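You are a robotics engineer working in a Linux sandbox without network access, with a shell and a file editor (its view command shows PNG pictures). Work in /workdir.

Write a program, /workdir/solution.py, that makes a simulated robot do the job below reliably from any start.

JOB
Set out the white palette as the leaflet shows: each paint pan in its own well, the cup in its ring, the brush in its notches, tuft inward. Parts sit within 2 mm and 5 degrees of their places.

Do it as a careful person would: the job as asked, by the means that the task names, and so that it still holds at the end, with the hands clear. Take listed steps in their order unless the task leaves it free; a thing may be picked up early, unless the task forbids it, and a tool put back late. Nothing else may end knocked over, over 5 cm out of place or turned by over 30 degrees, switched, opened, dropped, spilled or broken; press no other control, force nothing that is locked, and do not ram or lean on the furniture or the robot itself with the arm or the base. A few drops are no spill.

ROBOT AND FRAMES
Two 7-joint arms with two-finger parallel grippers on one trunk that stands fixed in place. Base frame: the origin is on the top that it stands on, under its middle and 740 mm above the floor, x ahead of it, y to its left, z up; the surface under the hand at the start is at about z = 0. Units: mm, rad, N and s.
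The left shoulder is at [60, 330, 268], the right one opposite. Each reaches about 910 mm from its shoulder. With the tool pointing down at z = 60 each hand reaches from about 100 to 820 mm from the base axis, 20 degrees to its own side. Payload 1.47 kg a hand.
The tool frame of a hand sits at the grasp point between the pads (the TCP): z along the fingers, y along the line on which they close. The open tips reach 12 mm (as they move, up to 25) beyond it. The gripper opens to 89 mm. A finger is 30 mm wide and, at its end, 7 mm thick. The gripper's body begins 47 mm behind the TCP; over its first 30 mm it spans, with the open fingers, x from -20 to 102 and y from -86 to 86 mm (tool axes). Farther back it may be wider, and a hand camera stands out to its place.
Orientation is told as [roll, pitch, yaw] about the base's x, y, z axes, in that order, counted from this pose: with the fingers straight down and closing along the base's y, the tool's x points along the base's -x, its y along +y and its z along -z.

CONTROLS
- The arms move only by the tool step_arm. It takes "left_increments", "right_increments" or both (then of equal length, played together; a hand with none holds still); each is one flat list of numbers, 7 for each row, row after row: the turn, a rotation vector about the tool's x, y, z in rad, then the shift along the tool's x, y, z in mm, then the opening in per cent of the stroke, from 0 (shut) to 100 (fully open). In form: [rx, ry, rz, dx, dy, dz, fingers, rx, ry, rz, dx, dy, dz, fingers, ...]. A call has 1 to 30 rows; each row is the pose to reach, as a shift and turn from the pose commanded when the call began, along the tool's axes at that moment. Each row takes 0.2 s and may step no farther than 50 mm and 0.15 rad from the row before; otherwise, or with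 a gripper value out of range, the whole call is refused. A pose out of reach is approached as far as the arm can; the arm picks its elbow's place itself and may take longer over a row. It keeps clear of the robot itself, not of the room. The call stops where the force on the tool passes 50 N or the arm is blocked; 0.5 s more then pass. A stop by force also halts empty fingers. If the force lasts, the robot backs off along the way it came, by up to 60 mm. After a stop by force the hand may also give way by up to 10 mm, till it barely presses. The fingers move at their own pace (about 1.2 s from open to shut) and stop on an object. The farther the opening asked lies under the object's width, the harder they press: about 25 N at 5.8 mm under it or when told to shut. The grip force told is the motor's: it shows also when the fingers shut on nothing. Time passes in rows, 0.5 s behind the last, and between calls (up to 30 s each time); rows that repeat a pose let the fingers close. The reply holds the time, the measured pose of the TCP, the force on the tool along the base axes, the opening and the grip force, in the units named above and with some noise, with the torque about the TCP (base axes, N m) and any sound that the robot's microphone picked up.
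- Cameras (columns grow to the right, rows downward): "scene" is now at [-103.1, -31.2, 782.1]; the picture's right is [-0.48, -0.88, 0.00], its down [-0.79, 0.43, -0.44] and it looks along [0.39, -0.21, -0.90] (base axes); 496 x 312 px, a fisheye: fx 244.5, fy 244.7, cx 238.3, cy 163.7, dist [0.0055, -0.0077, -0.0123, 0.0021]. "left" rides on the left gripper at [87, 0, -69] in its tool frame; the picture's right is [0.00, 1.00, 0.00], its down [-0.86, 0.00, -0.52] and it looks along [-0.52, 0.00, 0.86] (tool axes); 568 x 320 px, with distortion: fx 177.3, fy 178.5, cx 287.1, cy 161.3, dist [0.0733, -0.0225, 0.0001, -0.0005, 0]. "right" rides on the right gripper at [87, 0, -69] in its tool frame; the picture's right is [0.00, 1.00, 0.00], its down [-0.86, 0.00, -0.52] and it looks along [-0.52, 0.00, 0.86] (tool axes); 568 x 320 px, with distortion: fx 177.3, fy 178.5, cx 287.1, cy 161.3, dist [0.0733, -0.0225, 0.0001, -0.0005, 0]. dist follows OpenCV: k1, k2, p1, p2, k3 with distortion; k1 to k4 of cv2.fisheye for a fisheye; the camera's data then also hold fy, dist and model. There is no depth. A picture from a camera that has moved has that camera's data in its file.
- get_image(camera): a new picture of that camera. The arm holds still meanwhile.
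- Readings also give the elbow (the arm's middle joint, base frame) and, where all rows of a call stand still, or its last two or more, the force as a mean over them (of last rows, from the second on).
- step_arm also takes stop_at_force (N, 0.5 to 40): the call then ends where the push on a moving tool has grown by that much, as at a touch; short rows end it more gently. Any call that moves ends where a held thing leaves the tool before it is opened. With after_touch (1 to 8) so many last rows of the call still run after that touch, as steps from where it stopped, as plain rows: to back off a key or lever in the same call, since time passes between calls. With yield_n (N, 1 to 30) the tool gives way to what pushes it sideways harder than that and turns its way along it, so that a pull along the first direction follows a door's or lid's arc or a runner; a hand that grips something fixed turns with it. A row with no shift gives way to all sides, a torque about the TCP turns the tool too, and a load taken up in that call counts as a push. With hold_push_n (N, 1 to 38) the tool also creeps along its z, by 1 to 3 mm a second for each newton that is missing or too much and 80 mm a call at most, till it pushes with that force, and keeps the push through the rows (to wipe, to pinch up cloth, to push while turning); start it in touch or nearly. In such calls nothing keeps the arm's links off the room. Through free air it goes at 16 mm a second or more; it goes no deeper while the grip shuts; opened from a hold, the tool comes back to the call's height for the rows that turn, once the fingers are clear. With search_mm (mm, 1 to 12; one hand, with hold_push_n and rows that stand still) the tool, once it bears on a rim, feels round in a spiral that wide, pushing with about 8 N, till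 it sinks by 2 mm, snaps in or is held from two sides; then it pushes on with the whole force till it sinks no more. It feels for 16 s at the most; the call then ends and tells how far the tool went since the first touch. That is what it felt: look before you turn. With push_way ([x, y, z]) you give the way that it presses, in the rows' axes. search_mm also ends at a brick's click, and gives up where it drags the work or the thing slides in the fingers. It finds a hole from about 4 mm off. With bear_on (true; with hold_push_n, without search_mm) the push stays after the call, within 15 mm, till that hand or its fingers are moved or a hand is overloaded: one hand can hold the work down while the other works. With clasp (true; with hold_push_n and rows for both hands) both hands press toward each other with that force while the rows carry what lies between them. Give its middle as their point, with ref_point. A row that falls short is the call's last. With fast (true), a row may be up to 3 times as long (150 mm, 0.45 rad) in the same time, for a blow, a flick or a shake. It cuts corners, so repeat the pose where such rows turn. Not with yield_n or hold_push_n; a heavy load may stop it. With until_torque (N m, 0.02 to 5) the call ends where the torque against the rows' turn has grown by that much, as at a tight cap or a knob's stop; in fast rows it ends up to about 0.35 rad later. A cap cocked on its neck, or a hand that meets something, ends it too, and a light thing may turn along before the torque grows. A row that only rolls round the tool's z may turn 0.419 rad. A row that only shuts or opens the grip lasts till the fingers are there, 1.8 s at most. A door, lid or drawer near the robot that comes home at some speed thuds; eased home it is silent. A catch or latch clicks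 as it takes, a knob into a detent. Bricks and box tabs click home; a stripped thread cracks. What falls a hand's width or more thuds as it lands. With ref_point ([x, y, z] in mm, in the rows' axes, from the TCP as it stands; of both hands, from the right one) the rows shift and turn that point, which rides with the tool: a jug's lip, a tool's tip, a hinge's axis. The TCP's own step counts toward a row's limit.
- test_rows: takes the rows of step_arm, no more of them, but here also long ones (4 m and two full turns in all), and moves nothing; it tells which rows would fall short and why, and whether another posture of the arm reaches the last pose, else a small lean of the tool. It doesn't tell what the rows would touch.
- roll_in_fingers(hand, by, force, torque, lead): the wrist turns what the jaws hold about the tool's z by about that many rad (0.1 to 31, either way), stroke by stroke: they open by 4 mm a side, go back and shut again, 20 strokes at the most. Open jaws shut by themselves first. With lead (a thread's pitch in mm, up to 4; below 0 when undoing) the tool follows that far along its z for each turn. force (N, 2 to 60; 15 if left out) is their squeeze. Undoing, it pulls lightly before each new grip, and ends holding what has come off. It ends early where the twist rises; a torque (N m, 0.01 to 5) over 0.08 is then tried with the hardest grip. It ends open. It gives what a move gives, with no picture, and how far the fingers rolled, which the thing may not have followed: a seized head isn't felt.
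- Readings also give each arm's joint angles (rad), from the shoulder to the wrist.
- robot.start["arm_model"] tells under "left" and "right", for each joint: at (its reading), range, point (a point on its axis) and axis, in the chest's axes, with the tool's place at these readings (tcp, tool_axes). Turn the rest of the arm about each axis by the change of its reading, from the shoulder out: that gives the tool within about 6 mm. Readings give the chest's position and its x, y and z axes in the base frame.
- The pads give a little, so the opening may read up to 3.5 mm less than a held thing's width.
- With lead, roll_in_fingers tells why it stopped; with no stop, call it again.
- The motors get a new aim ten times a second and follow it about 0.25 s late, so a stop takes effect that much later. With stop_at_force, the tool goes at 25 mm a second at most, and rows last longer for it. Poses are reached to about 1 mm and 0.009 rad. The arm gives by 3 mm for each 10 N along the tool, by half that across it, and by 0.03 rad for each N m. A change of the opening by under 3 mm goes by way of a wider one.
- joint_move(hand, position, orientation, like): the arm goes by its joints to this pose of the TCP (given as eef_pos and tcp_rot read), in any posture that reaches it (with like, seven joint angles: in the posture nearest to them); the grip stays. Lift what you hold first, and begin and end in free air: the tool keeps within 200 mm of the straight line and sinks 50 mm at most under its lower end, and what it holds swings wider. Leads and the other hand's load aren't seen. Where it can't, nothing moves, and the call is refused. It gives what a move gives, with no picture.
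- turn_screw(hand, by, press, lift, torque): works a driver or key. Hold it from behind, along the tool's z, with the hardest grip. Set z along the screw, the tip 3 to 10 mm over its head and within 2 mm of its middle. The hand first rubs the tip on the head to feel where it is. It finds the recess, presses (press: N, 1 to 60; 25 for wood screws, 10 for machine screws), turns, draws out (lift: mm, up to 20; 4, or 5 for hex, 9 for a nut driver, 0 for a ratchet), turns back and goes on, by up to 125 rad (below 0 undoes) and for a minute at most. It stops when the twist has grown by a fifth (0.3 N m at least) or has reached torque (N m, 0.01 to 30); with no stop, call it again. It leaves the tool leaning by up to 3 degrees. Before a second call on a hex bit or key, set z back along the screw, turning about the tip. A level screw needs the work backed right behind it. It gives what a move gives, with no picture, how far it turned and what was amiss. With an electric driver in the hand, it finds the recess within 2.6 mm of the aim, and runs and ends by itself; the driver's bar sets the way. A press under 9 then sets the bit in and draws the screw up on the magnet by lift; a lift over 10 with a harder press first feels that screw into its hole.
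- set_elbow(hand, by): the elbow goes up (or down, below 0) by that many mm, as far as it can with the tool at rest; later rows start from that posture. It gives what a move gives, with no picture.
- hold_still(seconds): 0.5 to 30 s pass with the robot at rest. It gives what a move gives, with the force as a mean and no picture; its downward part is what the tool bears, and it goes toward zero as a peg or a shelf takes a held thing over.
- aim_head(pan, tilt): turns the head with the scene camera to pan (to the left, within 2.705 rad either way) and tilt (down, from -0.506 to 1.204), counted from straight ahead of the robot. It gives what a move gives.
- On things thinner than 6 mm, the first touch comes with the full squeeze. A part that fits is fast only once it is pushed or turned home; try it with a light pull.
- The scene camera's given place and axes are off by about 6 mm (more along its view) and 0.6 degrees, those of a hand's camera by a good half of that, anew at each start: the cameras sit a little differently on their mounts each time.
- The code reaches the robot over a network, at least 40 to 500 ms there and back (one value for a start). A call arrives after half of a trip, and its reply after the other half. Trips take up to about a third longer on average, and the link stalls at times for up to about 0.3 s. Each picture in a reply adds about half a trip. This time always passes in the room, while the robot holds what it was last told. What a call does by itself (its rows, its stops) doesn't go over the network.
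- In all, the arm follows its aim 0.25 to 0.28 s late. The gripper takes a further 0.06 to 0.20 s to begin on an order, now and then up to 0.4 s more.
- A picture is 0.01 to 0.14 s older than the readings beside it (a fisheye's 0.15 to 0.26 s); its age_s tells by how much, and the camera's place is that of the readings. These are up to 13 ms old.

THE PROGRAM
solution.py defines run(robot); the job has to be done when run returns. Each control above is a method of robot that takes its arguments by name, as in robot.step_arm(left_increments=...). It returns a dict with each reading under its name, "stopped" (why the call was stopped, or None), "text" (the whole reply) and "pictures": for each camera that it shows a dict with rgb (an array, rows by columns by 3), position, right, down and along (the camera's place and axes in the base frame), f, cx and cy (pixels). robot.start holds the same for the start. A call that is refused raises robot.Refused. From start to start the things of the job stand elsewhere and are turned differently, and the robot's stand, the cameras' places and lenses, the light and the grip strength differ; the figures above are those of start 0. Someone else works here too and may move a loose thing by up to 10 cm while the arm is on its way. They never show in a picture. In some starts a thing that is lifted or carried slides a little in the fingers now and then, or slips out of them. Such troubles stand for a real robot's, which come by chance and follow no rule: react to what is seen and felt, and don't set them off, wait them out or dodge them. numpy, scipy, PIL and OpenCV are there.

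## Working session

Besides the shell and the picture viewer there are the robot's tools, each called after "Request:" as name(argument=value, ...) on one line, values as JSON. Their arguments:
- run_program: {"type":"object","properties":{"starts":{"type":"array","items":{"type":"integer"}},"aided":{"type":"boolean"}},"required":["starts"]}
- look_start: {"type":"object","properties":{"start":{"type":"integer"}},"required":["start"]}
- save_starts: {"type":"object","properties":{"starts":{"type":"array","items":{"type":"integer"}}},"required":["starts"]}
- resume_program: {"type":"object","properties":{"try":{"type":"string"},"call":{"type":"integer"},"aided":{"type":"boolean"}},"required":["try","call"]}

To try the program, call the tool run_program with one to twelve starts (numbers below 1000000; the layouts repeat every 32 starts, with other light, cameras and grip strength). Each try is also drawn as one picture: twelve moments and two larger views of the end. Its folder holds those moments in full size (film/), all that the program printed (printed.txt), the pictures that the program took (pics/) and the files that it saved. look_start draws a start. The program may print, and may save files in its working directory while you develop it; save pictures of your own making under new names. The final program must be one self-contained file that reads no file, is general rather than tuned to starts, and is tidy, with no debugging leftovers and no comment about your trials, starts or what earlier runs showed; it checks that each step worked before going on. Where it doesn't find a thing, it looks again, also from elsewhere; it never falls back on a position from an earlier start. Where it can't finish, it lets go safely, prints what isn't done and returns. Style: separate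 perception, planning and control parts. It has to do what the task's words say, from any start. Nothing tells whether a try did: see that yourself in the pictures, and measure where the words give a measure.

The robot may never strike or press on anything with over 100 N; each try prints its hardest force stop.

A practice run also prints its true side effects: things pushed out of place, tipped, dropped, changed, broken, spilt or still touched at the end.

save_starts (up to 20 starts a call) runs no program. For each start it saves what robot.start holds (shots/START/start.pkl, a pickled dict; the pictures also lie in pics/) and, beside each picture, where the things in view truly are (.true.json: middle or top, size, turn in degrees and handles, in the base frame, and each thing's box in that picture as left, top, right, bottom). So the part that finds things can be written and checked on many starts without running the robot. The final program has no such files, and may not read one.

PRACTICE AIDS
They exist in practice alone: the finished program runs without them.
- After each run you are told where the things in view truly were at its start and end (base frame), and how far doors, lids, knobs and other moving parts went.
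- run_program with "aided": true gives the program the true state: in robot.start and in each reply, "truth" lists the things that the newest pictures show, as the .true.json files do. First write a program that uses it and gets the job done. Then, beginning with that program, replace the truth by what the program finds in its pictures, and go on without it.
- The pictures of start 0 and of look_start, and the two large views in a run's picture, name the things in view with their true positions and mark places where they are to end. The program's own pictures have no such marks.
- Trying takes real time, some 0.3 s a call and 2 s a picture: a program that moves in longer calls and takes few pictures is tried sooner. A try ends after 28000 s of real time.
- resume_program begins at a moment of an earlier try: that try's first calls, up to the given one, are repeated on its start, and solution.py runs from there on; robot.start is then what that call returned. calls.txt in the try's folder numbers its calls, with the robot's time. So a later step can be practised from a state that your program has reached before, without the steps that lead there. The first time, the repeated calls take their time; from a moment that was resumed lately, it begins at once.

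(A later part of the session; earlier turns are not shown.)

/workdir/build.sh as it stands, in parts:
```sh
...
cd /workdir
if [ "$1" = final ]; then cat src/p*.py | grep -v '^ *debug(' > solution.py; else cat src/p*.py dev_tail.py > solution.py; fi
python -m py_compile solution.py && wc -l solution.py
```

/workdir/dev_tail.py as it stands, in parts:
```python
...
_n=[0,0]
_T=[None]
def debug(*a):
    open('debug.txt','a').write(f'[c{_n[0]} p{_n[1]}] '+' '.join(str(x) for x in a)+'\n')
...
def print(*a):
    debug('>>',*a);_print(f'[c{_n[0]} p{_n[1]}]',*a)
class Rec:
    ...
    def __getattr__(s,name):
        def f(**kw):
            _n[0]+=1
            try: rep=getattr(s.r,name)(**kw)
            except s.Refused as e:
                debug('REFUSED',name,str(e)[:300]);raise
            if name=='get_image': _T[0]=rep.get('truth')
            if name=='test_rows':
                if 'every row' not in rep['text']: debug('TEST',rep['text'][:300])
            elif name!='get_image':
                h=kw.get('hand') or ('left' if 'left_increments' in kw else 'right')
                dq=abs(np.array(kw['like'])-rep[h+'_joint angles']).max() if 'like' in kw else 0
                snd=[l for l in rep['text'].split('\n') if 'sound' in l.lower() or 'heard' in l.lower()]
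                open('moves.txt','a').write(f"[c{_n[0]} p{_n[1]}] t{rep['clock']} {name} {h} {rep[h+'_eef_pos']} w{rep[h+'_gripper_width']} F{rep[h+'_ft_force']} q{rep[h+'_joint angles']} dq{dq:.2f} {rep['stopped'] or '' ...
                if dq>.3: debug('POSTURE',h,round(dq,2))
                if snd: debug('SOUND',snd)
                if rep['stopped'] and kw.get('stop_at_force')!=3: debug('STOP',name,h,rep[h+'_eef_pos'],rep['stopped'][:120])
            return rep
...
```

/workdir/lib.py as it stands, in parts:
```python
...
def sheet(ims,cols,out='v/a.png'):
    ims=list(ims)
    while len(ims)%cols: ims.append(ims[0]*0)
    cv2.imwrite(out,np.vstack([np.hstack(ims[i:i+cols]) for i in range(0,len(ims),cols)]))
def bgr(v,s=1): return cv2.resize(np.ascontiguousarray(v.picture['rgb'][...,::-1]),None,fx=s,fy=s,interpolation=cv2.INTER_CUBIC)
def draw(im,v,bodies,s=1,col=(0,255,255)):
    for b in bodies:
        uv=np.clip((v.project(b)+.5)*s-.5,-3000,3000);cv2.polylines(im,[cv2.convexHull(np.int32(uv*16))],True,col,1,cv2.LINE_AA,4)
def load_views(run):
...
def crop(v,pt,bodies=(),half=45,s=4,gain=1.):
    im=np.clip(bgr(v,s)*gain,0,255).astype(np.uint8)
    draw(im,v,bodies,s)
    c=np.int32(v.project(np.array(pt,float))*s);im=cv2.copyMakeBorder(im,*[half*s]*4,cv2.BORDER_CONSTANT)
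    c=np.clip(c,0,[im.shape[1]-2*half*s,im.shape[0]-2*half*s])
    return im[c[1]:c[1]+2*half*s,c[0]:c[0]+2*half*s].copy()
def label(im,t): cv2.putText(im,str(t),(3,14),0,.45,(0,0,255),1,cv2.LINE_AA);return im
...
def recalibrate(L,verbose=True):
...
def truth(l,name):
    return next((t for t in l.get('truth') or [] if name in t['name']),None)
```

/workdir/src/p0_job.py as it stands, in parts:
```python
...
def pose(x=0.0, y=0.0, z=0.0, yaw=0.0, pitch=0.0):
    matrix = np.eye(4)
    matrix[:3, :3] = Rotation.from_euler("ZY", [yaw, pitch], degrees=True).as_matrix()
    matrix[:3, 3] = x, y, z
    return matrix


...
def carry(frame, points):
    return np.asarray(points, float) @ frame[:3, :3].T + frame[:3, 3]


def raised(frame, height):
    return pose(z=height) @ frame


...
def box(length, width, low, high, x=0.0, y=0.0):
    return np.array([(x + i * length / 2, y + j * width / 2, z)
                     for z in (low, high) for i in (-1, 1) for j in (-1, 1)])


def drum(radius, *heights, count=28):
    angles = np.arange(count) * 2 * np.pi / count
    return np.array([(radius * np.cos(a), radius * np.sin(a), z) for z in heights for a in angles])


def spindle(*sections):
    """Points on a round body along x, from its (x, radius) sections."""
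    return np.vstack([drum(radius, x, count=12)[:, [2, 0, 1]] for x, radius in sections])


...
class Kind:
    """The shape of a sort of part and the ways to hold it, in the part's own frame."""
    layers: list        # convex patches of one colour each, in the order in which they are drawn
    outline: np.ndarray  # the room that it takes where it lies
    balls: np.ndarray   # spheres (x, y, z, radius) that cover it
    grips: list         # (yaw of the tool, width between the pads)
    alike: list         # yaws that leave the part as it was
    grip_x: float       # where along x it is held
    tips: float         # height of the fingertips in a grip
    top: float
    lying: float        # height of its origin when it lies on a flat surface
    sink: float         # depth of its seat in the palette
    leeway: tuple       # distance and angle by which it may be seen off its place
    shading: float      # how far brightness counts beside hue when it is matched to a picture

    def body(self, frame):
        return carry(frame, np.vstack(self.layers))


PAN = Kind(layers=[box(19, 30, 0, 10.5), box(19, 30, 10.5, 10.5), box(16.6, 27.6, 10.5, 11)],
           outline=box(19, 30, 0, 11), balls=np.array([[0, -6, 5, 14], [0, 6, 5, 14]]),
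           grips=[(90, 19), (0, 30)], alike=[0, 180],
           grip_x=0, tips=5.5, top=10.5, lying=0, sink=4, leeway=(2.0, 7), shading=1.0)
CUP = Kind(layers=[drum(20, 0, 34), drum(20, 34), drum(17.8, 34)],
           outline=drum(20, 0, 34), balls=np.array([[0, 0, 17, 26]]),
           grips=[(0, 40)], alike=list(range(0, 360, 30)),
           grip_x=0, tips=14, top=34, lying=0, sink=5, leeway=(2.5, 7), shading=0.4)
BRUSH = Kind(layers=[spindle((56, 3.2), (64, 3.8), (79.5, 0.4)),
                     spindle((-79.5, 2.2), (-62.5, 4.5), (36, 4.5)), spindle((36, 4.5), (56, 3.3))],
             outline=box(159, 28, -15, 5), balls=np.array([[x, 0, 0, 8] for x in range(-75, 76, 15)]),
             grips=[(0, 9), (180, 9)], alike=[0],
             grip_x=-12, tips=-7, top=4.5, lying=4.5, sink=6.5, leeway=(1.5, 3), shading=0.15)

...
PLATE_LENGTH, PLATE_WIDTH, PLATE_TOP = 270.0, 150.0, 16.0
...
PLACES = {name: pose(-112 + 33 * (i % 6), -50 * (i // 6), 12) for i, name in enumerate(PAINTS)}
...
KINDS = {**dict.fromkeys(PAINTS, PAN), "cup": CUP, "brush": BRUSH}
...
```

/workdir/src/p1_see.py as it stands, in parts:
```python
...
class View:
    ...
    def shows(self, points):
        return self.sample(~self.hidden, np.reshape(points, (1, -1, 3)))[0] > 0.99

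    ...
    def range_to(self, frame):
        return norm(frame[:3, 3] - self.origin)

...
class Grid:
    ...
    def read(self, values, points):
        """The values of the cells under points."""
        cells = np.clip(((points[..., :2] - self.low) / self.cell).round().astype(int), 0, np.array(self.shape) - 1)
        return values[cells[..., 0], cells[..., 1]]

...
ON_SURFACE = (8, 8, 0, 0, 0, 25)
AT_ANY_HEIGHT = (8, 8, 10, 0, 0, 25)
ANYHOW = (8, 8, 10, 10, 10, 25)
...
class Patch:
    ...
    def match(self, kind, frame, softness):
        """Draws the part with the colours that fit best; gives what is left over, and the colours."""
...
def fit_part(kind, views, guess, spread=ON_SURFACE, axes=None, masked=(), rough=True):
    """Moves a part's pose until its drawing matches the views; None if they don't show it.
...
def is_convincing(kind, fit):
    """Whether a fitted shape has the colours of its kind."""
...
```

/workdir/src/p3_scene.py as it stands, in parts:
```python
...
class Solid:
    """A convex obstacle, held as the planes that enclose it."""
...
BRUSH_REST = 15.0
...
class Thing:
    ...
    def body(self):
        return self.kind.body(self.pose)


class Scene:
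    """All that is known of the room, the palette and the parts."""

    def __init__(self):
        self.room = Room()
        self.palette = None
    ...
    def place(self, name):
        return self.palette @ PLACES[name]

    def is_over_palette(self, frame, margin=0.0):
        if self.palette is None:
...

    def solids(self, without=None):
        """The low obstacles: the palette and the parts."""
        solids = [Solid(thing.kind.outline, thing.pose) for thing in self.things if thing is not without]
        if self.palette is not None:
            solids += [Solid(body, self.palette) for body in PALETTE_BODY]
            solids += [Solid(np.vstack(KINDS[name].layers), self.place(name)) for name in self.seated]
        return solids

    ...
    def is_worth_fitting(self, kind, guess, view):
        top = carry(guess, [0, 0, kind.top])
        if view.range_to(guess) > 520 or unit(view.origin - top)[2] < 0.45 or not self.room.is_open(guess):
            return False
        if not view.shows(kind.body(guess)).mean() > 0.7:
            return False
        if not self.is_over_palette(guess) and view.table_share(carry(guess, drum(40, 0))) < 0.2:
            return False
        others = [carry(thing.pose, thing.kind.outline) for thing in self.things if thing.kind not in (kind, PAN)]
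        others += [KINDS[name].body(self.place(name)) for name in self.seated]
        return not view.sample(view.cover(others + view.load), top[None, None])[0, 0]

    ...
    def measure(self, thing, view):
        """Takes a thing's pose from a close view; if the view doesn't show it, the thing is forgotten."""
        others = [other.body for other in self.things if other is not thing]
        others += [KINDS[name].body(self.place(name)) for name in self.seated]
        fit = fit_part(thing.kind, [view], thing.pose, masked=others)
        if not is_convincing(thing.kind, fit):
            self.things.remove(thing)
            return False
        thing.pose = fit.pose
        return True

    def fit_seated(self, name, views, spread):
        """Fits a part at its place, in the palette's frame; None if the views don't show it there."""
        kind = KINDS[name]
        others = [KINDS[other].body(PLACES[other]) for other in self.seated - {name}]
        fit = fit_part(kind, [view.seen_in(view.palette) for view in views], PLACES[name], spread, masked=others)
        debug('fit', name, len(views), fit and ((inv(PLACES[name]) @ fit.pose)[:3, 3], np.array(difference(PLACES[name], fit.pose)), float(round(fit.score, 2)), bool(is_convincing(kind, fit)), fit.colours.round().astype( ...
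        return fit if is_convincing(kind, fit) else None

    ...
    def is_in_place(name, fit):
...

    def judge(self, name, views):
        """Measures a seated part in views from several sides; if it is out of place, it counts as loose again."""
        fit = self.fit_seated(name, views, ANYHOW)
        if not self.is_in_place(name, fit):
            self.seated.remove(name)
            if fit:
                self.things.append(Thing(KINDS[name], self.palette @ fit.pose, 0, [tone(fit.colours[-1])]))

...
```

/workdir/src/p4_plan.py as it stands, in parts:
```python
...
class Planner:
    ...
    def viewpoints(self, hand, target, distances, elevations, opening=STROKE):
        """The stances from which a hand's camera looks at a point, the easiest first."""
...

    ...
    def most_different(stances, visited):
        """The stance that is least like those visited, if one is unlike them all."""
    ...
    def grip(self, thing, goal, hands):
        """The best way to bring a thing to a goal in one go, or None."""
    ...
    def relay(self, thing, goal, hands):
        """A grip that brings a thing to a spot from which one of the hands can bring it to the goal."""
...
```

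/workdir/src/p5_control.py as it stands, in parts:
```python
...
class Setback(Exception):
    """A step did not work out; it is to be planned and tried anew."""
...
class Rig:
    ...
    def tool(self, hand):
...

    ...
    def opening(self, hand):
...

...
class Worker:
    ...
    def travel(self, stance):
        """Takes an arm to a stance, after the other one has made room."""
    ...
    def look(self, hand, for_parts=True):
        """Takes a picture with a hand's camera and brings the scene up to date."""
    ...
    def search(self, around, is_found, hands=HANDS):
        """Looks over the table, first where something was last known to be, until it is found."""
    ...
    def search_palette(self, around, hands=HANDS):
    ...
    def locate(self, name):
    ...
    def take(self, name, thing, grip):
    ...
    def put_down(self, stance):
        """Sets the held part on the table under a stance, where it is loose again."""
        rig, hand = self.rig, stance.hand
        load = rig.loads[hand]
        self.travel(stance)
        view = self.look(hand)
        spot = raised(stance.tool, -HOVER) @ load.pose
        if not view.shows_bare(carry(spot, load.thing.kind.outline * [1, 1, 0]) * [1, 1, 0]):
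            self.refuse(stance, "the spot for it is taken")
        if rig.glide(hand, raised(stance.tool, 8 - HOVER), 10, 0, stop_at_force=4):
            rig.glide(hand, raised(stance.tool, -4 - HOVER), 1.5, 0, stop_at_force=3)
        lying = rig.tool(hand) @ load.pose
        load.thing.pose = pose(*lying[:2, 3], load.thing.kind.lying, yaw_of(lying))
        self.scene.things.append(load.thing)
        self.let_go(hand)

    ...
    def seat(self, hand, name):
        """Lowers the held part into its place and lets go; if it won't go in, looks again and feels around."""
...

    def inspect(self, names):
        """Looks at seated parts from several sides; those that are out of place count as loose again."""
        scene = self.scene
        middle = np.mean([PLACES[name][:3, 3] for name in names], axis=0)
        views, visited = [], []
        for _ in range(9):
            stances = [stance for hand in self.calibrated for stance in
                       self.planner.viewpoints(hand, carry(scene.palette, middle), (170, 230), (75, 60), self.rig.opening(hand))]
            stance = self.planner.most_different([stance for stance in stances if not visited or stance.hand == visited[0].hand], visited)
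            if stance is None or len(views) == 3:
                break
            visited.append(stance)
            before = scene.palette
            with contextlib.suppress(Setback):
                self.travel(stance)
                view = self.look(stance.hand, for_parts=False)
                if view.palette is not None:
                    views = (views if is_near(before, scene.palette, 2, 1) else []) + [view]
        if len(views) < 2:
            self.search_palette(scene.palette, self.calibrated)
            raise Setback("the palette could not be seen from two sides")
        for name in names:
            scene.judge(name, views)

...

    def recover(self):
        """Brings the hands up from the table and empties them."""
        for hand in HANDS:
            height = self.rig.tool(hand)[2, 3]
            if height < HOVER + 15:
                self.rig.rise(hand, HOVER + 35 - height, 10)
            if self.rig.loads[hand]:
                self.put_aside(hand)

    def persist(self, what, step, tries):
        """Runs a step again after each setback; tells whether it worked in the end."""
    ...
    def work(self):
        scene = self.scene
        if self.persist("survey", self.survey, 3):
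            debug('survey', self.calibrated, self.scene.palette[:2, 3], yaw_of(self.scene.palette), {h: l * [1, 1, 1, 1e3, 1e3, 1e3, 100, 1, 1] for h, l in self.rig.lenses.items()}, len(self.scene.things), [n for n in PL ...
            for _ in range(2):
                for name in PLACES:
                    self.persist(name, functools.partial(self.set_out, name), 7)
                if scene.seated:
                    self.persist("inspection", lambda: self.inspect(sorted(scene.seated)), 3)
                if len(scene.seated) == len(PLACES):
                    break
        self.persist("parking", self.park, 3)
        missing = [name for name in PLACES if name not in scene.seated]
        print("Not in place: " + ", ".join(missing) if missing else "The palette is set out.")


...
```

```bash
cd /workdir; python - <<'E'
def sub(f,a,b):
    s=open(f).read();assert s.count(a)==1,(f,a,s.count(a));open(f,'w').write(s.replace(a,b))
p0,p1,p2,p3,p4,p5=['src/'+x for x in('p0_job.py','p1_see.py','p2_palette.py','p3_scene.py','p4_plan.py','p5_control.py')]
sub(p0,'layers=[drum(20, 0, 34), drum(20, 34)','layers=[drum(20, 26, 34), drum(20, 34)')
sub(p0,'shading=0.4','shading=0.2')
sub(p0,"    outline: np.ndarray  # the room that it takes where it lies\n","    shape: np.ndarray   # corners of its convex hull\n")
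sub(p0,"return carry(frame, np.vstack(self.layers))","return carry(frame, self.shape)")
sub(p0,"outline=box(19, 30, 0, 11)","shape=box(19, 30, 0, 11)")
sub(p0,"outline=drum(20, 0, 34)","shape=drum(20, 0, 34)")
sub(p0,"outline=box(159, 28, -15, 5), balls","shape=spindle((-79.5, 2.2), (-62.5, 4.5), (64, 4.5), (79.5, 0.4)),\n             balls")
sub(p3,"Solid(thing.kind.outline, thing.pose)","Solid(thing.outline, thing.pose)")
sub(p3,"Solid(np.vstack(KINDS[name].layers), self.place(name))","Solid(KINDS[name].shape, self.place(name))")
sub(p3,"carry(thing.pose, thing.kind.outline)","carry(thing.pose, thing.outline)")
sub(p3,'''        return self.kind.body(self.pose)
''','''        return self.kind.body(self.pose)

    @property
    def outline(self):
        """The room that it takes, in its own frame; a raised brush comes with what it lies on."""
        is_propped = self.kind is BRUSH and self.pose[2, 3] > 2 * BRUSH.lying
        return box(159, 28, -self.pose[2, 3], 5) if is_propped else self.kind.shape
''')
sub(p5,"carry(spot, load.thing.kind.outline * [1, 1, 0]) * [1, 1, 0]","load.thing.kind.body(spot) * [1, 1, 0]")
E
cat > t13.py <<'E'
from lib import *
ims=[]
for run in('010_start0','010_start6'):
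    L=load_views(run);recalibrate(L,False)
    n=0
    for i,l in enumerate(L):
        t=truth(l,'watercolour brush');v=l['v']
        if not t or v.tool is None or v.load: continue
        c=np.array(t['centre']);T=pose(*c,t['yaw']+90)
        if v.range_to(T)>420 or v.shows(BRUSH.body(T)).mean()<.7: continue
        if i>90 and v.range_to(T)>200: continue
        n+=1
        if n>16: break
        out=[]
        for z in(4.5,15,None):
            g=T.copy();g[:3,3]=v.origin+(c-v.origin)*(v.origin[2]-(z or 10))/(v.origin[2]-c[2])
            f=fit_part(BRUSH,[v],g,ON_SURFACE if z else AT_ANY_HEIGHT);out.append('%s %.3f'%((inv(T)@f.pose)[:3,3].round(1),f.score))
        print(i,'rng %d'%v.range_to(T),c[2],*out,is_convincing(BRUSH,f))
        if v.range_to(T)<200: ims.append(label(crop(v,c,[carry(f.pose,x) for x in BRUSH.layers] if len(ims)%2 else [],130,2),i))
sheet(ims[:2]+ims[-4:],3)
E
python t13.py
```

```text
10 rng 401 15.0 [ -6.8   0.3 -10.5] 0.932 [-2.   1.3  0. ] 0.934 [-5.6  0.5 -8.1] 0.932 True
11 rng 400 15.0 [  3.2  -1.4 -10.5] 0.944 [-0.8 -0.1  0. ] 0.946 [-0.6 -0.2 -0.6] 0.946 True
17 rng 392 15.0 [-12.9  -2.9 -10.5] 0.950 [-1.  -0.3  0. ] 0.946 [-9.7 -2.2 -7.6] 0.953 True
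37 rng 213 15.0 [  5.2  -0.8 -10.5] 0.950 [-0.9 -0.   0. ] 0.948 [-0.1 -0.1 -1.1] 0.949 True
68 rng 173 15.0 [  0.6   1.  -10.5] 0.939 [-0.8  0.8  0. ] 0.942 [-1.1  0.8  1.5] 0.943 True
80 rng 178 4.0 [-0.6 -0.9  0.5] 0.982 [-2.7 -0.8 11. ] 0.972 [-0.8 -0.9  1. ] 0.983 True
81 rng 184 4.0 [-0.7 -0.8  0.5] 0.982 [-2.8 -0.8 11. ] 0.973 [-0.8 -0.8  1.2] 0.982 True
82 rng 185 4.0 [-0.6 -0.9  0.5] 0.983 [-2.8 -0.8 11. ] 0.974 [-0.8 -0.9  1.3] 0.983 True
83 rng 184 4.0 [-0.7 -0.8  0.5] 0.984 [-2.8 -0.8 11. ] 0.975 [-0.9 -0.8  1.5] 0.984 True
84 rng 184 4.0 [-0.6 -0.8  0.5] 0.984 [-2.7 -0.8 11. ] 0.973 [-0.7 -0.8  0.9] 0.984 True
85 rng 183 5.0 [-0.5 -0.9 -0.5] 0.983 [-2.7 -0.8 10. ] 0.976 [-0.8 -0.9  0.7] 0.984 True
86 rng 328 4.0 [ 1.  -0.5  0.5] 0.974 [-2.2 -9.9 11. ] 0.964 [ 1.1  0.1 -0.1] 0.974 True
87 rng 297 4.0 [-0.8 -0.8  0.5] 0.954 [  0.4 -11.5  11. ] 0.931 [-1.2  1.8 -2.1] 0.956 True
178 rng 186 4.0 [-0.8 -0.9  0.5] 0.982 [-3.1 -0.6 11. ] 0.973 [-0.9 -0.9  0.9] 0.982 True
179 rng 184 5.0 [-0.4 -0.8 -0.5] 0.983 [-2.6 -0.7 10. ] 0.974 [-0.6 -0.8  0.3] 0.983 True
180 rng 184 4.0 [6.3 0.3 0.5] 0.936 [ 8.   0.4 11. ] 0.904 [  1.9   0.2 -12.9] 0.946 False
10 rng 403 15.0 [ -2.3  -3.6 -10.5] 0.942 [-0.3 -0.9  0. ] 0.938 [-1.6 -2.4 -5.8] 0.942 True
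11 rng 397 15.0 [  5.1  -1.2 -10.5] 0.931 [ 1.5 -0.6  0. ] 0.932 [ 1.  -0.5  1.5] 0.932 True
12 rng 395 15.0 [-16.2   0.1 -10.5] 0.951 [-3.5  0.9  0. ] 0.954 [-7.1  0.7 -3. ] 0.954 True
19 rng 390 15.0 [-14.3  -0.4 -10.5] 0.941 [-2.4  0.3  0. ] 0.943 [-8.3 -0.  -5.2] 0.945 True
25 rng 285 15.0 [-16.7  -9.3 -10.5] 0.944 [-2.9 -0.1  0. ] 0.952 [-5.9 -1.8 -2. ] 0.953 True
27 rng 272 15.0 [ -7.6   3.2 -10.5] 0.948 [-1.   0.7  0. ] 0.950 [-3.5  1.6 -3.6] 0.953 True
31 rng 191 15.0 [ -4.6 -10.8 -10.5] 0.952 [-1.6 -0.9  0. ] 0.961 [-1.2  0.9  2. ] 0.963 True
37 rng 227 15.0 [ 15.4   9.4 -10.5] 0.853 [1.1 0.3 0. ] 0.835 [ 1.8  1.2 -1.1] 0.839 True
42 rng 207 15.0 [  4.2  -3.5 -10.5] 0.925 [-0.9 -1.4  0. ] 0.926 [-1.7 -1.1  1.5] 0.927 True
48 rng 258 15.0 [-15.   -5.2 -10.5] 0.945 [-2.6  0.4  0. ] 0.956 [-4.6 -0.4 -1.5] 0.956 True
51 rng 307 15.0 [-12.5   7.1 -10.5] 0.829 [-1.7  1.1  0. ] 0.828 [-5.8  3.3 -3.8] 0.833 True
87 rng 170 15.0 [ -5.4  -1.5 -10.5] 0.967 [-1.9 -0.7  0. ] 0.973 [-2.2 -0.7 -0.7] 0.974 True
90 rng 169 15.0 [ -5.2  -1.6 -10.5] 0.967 [-1.9 -0.7  0. ] 0.973 [-2.2 -0.8 -0.5] 0.973 True
116 rng 173 15.0 [  0.2  -0.3 -10.5] 0.939 [-1.1 -0.4  0. ] 0.940 [-1.4 -0.4  1.6] 0.941 True
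128 rng 164 4.0 [ 0.  -0.1  0.5] 0.932 [ 2.2 -0.  11. ] 0.898 [-0.7 -0.2 -2.4] 0.934 True
129 rng 171 4.0 [-0.2  0.1  0.5] 0.935 [ 2.1  0.1 11. ] 0.903 [-0.9  0.  -2.7] 0.938 True
```

View /workdir/v/a.png

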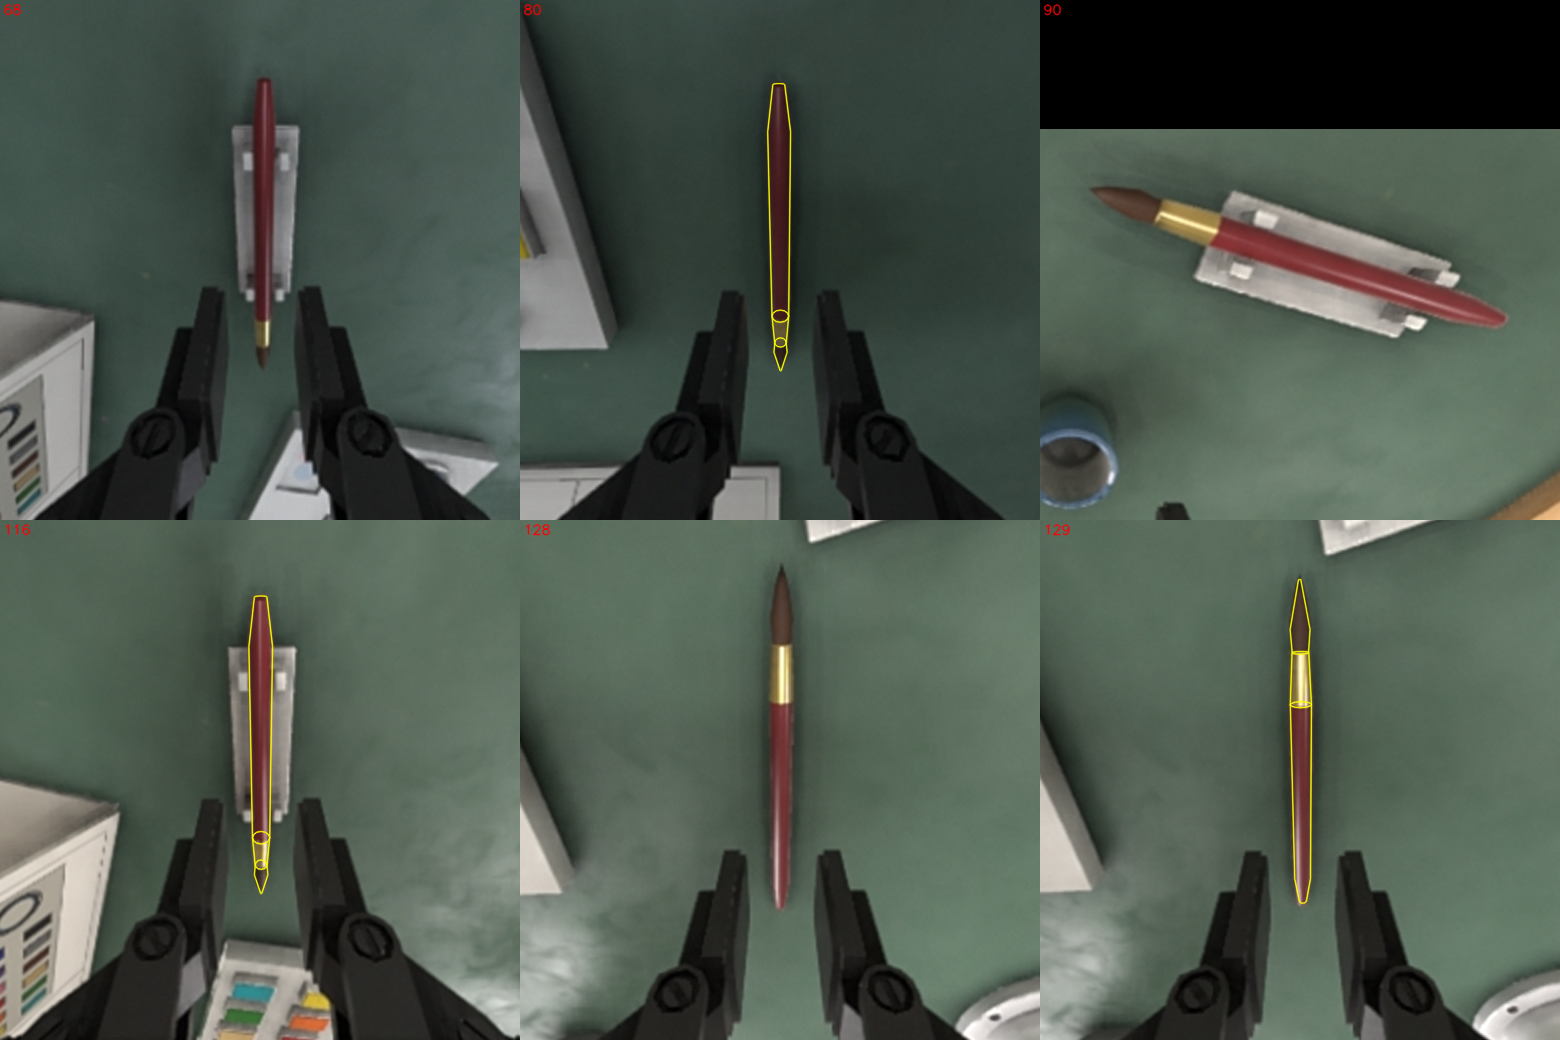

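```bash
cd /workdir; grep -n "^\[c8[2-9] \|^\[c41[0-9] \|^\[c42[0-4] \|^\[c52[0-4] " runs/010_start6/moves.txt | cut -c1-135; python - <<'E'
from lib import *
L=load_views('010_start6')
for i in(26,27,28,29): print(i,L[i]['call'],truth(L[i],'orange'))
for i in(73,74,75,76,89,90,91,92): print(i,L[i]['call'],L[i]['v'].tool[:3,3],truth(L[i],'cup'))
ims=[label(bgr(L[i]['v']),i) for i in(26,27,74,75)]
for i,k in((74,2),(75,3)): draw(ims[k],L[i]['v'],L[i]['load'])
sheet(ims,2)
E
```

```text
55:[c82 p27] t179.7 step_arm left [304.2, -77.2, 30.8] w43.9 F[-0.1, 0.2, 0.8] q[0.991, 0.349, 0.038, 2.229, -0.023, 0.564, -0.077] dq0
56:[c83 p27] t181.6 step_arm left [304.2, -77.1, 30.9] w30.2 F[0.6, -1.1, 0.5] q[0.991, 0.349, 0.038, 2.229, -0.023, 0.564, -0.077] dq0
57:[c84 p27] t183.4 step_arm left [304.8, -76.2, 85.4] w30.2 F[0.7, 0.4, 0.3] q[0.979, 0.225, 0.049, 2.21, -0.016, 0.707, -0.084] dq0.0
58:[c85 p27] t185.9 joint_move left [295.0, -29.1, 95.4] w0.0 F[0.4, -0.2, 0.0] q[1.028, 0.077, -0.038, 2.372, 0.01, 0.693, 1.115] dq1.
59:[c86 p27] t187.5 joint_move left [311.9, -28.8, 159.6] w0.0 F[0.1, 0.0, -0.5] q[1.038, -0.077, -0.017, 2.368, -0.243, 0.764, 1.19] d
60:[c88 p28] t193.0 step_arm left [311.9, -28.9, 159.9] w43.7 F[0.3, -0.1, -0.7] q[1.038, -0.077, -0.017, 2.367, -0.243, 0.766, 1.19] d
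61:[c89 p28] t195.3 joint_move left [406.7, -96.2, 86.6] w43.7 F[0.4, 0.0, -0.7] q[1.194, 0.522, 0.007, 1.962, -1.203, 1.079, 2.372] dq
311:[c412 p74] t733.6 step_arm left [220.7, 451.7, 52.3] w53.9 F[0.3, -0.3, -0.1] q[-0.646, -0.429, -0.077, 3.005, 0.058, 0.764, -2.852
312:[c413 p74] t735.4 step_arm left [220.6, 451.1, 39.7] w53.9 F[0.4, 0.3, 0.9] q[-0.635, -0.372, -0.084, 3.014, 0.066, 0.695, -2.857] 
313:[c414 p74] t737.3 step_arm left [221.0, 451.2, 40.0] w40.2 F[-0.7, -0.5, 0.7] q[-0.634, -0.372, -0.084, 3.012, 0.065, 0.696, -2.861
314:[c415 p74] t738.9 step_arm left [220.5, 450.2, 95.2] w40.2 F[-0.6, 0.4, -0.2] q[-0.667, -0.604, -0.051, 2.96, 0.052, 0.981, -2.838]
315:[c416 p74] t742.8 joint_move left [291.1, 356.2, 103.0] w40.2 F[0.3, 0.0, -0.2] q[-0.047, -0.508, -0.021, 2.875, -0.082, 0.941, -0.
316:[c417 p74] t746.6 joint_move left [300.9, 210.2, 110.9] w40.2 F[0.6, -0.4, -0.6] q[0.553, -0.417, 0.03, 2.798, -0.209, 0.894, 2.309
317:[c420 p75] t749.9 step_arm left [300.1, 210.2, 68.9] w40.2 F[-0.7, -0.8, 0.1] q[0.525, -0.286, 0.045, 2.841, -0.248, 0.721, 2.353] 
318:[c421 p75] t751.2 step_arm left [299.6, 209.9, 90.7] w40.2 F[0.2, -0.5, -0.4] q[0.536, -0.363, 0.045, 2.824, -0.218, 0.812, 2.325] 
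319:[c422 p75] t752.8 joint_move left [298.5, 341.4, 95.2] w39.6 F[-0.2, -0.7, -0.3] q[0.017, -0.44, 0.012, 2.855, -0.117, 0.911, 2.724
320:[c424 p76] t756.3 step_arm left [298.8, 340.6, 52.5] w39.6 F[0.2, 0.9, 0.2] q[-0.002, -0.286, 0.026, 2.894, -0.138, 0.719, 2.754] d
394:[c520 p91] t928.8 step_arm left [260.8, -141.2, 39.0] w39.3 F[0.3, -0.1, 1.6] q[1.166, 0.426, 0.003, 2.072, -0.007, 0.644, 1.689] d
395:[c521 p91] t930.3 step_arm left [261.0, -140.9, 93.4] w39.3 F[0.2, 0.1, -0.2] q[1.161, 0.314, 0.007, 2.051, -0.009, 0.777, 1.688] d
396:[c522 p91] t933.0 joint_move left [258.2, -21.1, 110.6] w0.1 F[-0.2, 0.0, 0.0] q[0.96, -0.037, 0.098, 2.454, 0.0, 0.721, 0.265] dq0
397:[c523 p91] t934.5 joint_move left [278.9, -56.4, 226.2] w0.1 F[0.2, 0.6, -0.2] q[0.962, -0.213, 0.093, 2.328, 0.021, 0.833, -0.005]
26 79 {'name': 'orange paint pan', 'centre': [304.0, -76.0, 6.0], 'size': [19.0, 30.0, 11.0], 'yaw': 116.0, 'tilt': 0, 'foot_top_z': [0.0, 11.0]}
27 87 {'name': 'orange paint pan', 'centre': [418.0, -92.0, 6.0], 'size': [19.0, 30.0, 11.0], 'yaw': -161.0, 'tilt': 0, 'foot_top_z': [0.0, 11.0]}
28 90 {'name': 'orange paint pan', 'centre': [418.0, -92.0, 6.0], 'size': [19.0, 30.0, 11.0], 'yaw': -161.0, 'tilt': 0, 'foot_top_z': [0.0, 11.0]}
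29 97 {'name': 'orange paint pan', 'centre': [279.0, 28.0, 73.0], 'size': [19.0, 30.0, 11.0], 'yaw': -88.0, 'tilt': 1, 'foot_top_z': [67.0, 78.0]}
73 410 [221.2 451.   95.3] {'name': 'small water cup', 'centre': [222.0, 453.0, 17.0], 'size': [40.0, 40.0, 34.0], 'yaw': 99.0, 'tilt': 0, 'foot_top_z': [0.0, 34.0]}
74 418 [300.9 210.2 110.9] {'name': 'small water cup', 'centre': [301.0, 209.0, 75.0], 'size': [40.0, 40.0, 34.0], 'yaw': -50.0, 'tilt': 2, 'foot_top_z': [57.0, 93.0]}
75 423 [298.5 341.4  95.2] {'name': 'small water cup', 'centre': [301.0, 340.0, 60.0], 'size': [40.0, 40.0, 34.0], 'yaw': 13.0, 'tilt': 1, 'foot_top_z': [42.0, 77.0]}
76 434 [300.  339.7  93.5] {'name': 'small water cup', 'centre': [300.0, 339.0, 17.0], 'size': [40.0, 40.0, 34.0], 'yaw': 14.0, 'tilt': 0, 'foot_top_z': [0.0, 34.0]}
89 508 [ 260.5 -140.    92.8] {'name': 'small water cup', 'centre': [261.0, -140.0, 72.0], 'size': [40.0, 40.0, 34.0], 'yaw': 167.0, 'tilt': 0, 'foot_top_z': [55.0, 89.0]}
90 516 [ 259.7 -140.9   93.5] {'name': 'small water cup', 'centre': [260.0, -141.0, 17.0], 'size': [40.0, 40.0, 34.0], 'yaw': 166.0, 'tilt': 0, 'foot_top_z': [0.0, 34.0]}
91 524 [278.9 -56.4 226.2] {'name': 'small water cup', 'centre': [260.0, -76.0, 17.0], 'size': [40.0, 40.0, 34.0], 'yaw': 97.0, 'tilt': 0, 'foot_top_z': [0.0, 34.0]}
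92 530 [259.7 -76.1  92.7] {'name': 'small water cup', 'centre': [260.0, -76.0, 17.0], 'size': [40.0, 40.0, 34.0], 'yaw': 97.0, 'tilt': 0, 'foot_top_z': [0.0, 34.0]}
```

View /workdir/v/a.png

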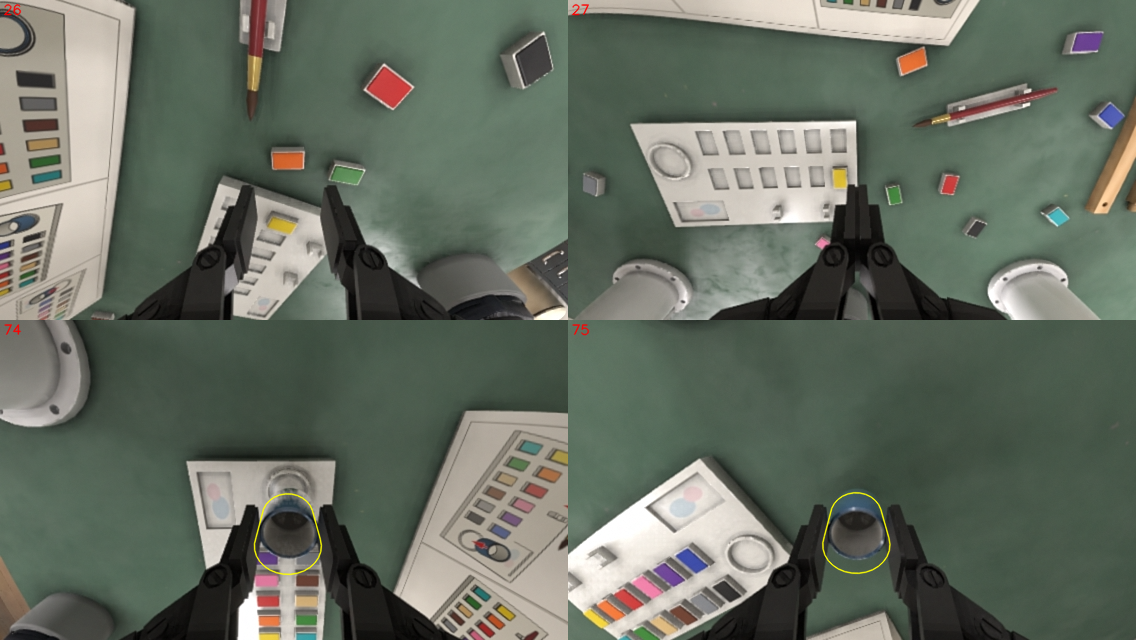

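```bash
cd /workdir; python - <<'E'
def sub(f,a,b):
    s=open(f).read();assert s.count(a)==1,(f,a,s.count(a));open(f,'w').write(s.replace(a,b))
p0,p1,p2,p3,p4,p5=['src/'+x for x in('p0_job.py','p1_see.py','p2_palette.py','p3_scene.py','p4_plan.py','p5_control.py')]
sub(p0,'leeway=(1.5, 3)','leeway=(1.3, 3)')
sub(p3,"spread, masked=others)\n        debug","spread, masked=others,\n                       rough=kind is BRUSH)\n        debug")
sub(p3,"fit = self.fit_seated(name, views, ANYHOW)","fit = self.fit_seated(name, views, AT_ANY_HEIGHT)")
sub(p3,'''        fit = fit_part(thing.kind, [view], thing.pose, masked=others)
''','''        fit = fit_part(thing.kind, [view], thing.pose, masked=others)
        if fit and thing.kind is BRUSH and not self.is_over_palette(fit.pose):
            free = fit_part(BRUSH, [view], fit.pose, AT_ANY_HEIGHT, masked=others).pose
            height = min((BRUSH.lying, BRUSH_REST), key=lambda height: abs(height - free[2, 3]))
            fit = fit_part(BRUSH, [view], raised(free, height - free[2, 3]), masked=others)
''')
s=open(p5).read()
a=s.index('    def inspect(');b=s.index('    def recover(')
s=s[:a]+'''    def views_around(self, point):
        """Pictures of a point of the palette from several sides, each of which gives the palette's pose."""
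        scene, views, visited = self.scene, [], []
        for _ in range(8):
            hands = [visited[-1].hand] if views else self.calibrated
            stances = [stance for hand in hands for stance in self.planner.viewpoints(
                hand, carry(scene.palette, point), (170, 230), (75, 60), self.rig.opening(hand))]
            stance = self.planner.most_different(stances, visited)
            if stance is None or len(views) == 3:
                break
            visited.append(stance)
            with contextlib.suppress(Setback):
                self.travel(stance)
                view = self.look(stance.hand, for_parts=False)
                views += [] if view.palette is None else [view]
        if len(views) < 2:
            self.search_palette(scene.palette, self.calibrated)
            raise Setback("the palette could not be seen from two sides")
        return views

    def verify(self, name, views, spread):
        """Checks a seated part in some views, and from nearby if they leave a doubt."""
        scene = self.scene
        if not (views and scene.is_in_place(name, scene.fit_seated(name, views, spread))):
            scene.judge(name, self.views_around(PLACES[name][:3, 3]))

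    def inspect(self):
        views = self.views_around([0, 0, PLATE_TOP])
        for name in PLACES:
            if name in self.scene.seated:
                self.verify(name, views, AT_ANY_HEIGHT)

    def set_out(self, name):
        """Brings one part to its place, by way of a spot on the table if one grip can't do it."""
        scene, planner = self.scene, self.planner
        for _ in range(3):
            if name in scene.seated:
                return
            thing = self.locate(name)
            if grip := planner.grip(thing, scene.place(name), self.calibrated):
                self.take(name, thing, grip)
                self.seat(grip.take.hand, name)
                view = self.look(grip.take.hand)
                self.verify(name, [] if view.palette is None else [view], ON_SURFACE)
            elif grip := planner.relay(thing, scene.place(name), self.calibrated):
                self.take(name, thing, grip)
                self.put_down(grip.put)
            else:
                scene.things.remove(thing)
                raise Setback("it cannot be reached where it seems to be")
        if name not in scene.seated:
            raise Setback("it is still not in its place")

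'''+s[b:]
s=s.replace('''                if scene.seated:
                    self.persist("inspection", lambda: self.inspect(sorted(scene.seated)), 3)
''','''                self.persist("inspection", self.inspect, 3)
''')
open(p5,'w').write(s)
s=open('dev_tail.py').read()
s=s.replace("if snd: debug('SOUND',snd)","if snd: debug('SOUND',snd)\n                if _n[0]>LIMIT: raise RuntimeError('limit')")
s=s.replace("_T=[None]","_T=[None];LIMIT=750")
open('dev_tail.py','w').write(s)
E
cat > rep.py <<'E'
import sys,re,glob,pickle,numpy as np
for run in sys.argv[1:]:
  for d in sorted(glob.glob(f'/workdir/runs/{run}*')):
    print('==',d.split('/')[-1]);out=[];cur=''
    for l in open(d+'/debug.txt'):
        l=re.sub(r'array|np\.float64','',l.rstrip());t=l.split('] ',1)[-1] if l.startswith('[c') else l;c=l.split(']')[0][1:]
        if t.startswith('TAKE'):
            m=re.match(r'TAKE (\w+) \[(.*?)\] (\S+) (\w+) w (\d+) lean (\d+) cost (\S+) (\S+) things (\d+)',t);out.append(cur);cur=f"{c} {m[1]} {[round(float(x)) for x in m[2].split()]} {m[4][0]} w{m[5]} l{m[6]}"
        elif t.startswith('seat '): cur+=' |'+('' if '(0, 0)' in t else t[t.index('('):])
        elif t.startswith(('lower','pressed')): v=re.search(r'\[(.*?)\]',t)[1].split();cur+=(' ' if t[0]=='l' else '>')+','.join(v)
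        elif t.startswith(('press ','POSTURE')): pass
        elif t.startswith('fit '):
            m=re.match(r'fit (\w+) (\d) (None|\(\(\[(.*?)\]\), \(\[(.*?)\]\), (\S+), (\w+))',t)
            cur+=f" {'FIT' if m[2]=='1' else m[1][:3]}"+(f"({','.join(m[4].split())}{'' if m[7]=='True' else ' UNCONV '+t[-50:]})" if m[4] else ' None')
        elif t.startswith('survey ['): print(c,t[:t.index('{')],t[t.rindex('}')+1:])
        else: out.append(cur);cur=c+' '+t[:130]
    print('\n'.join(x for x in out+[cur] if x))
E
./build.sh
```

```text
1798 solution.py
```

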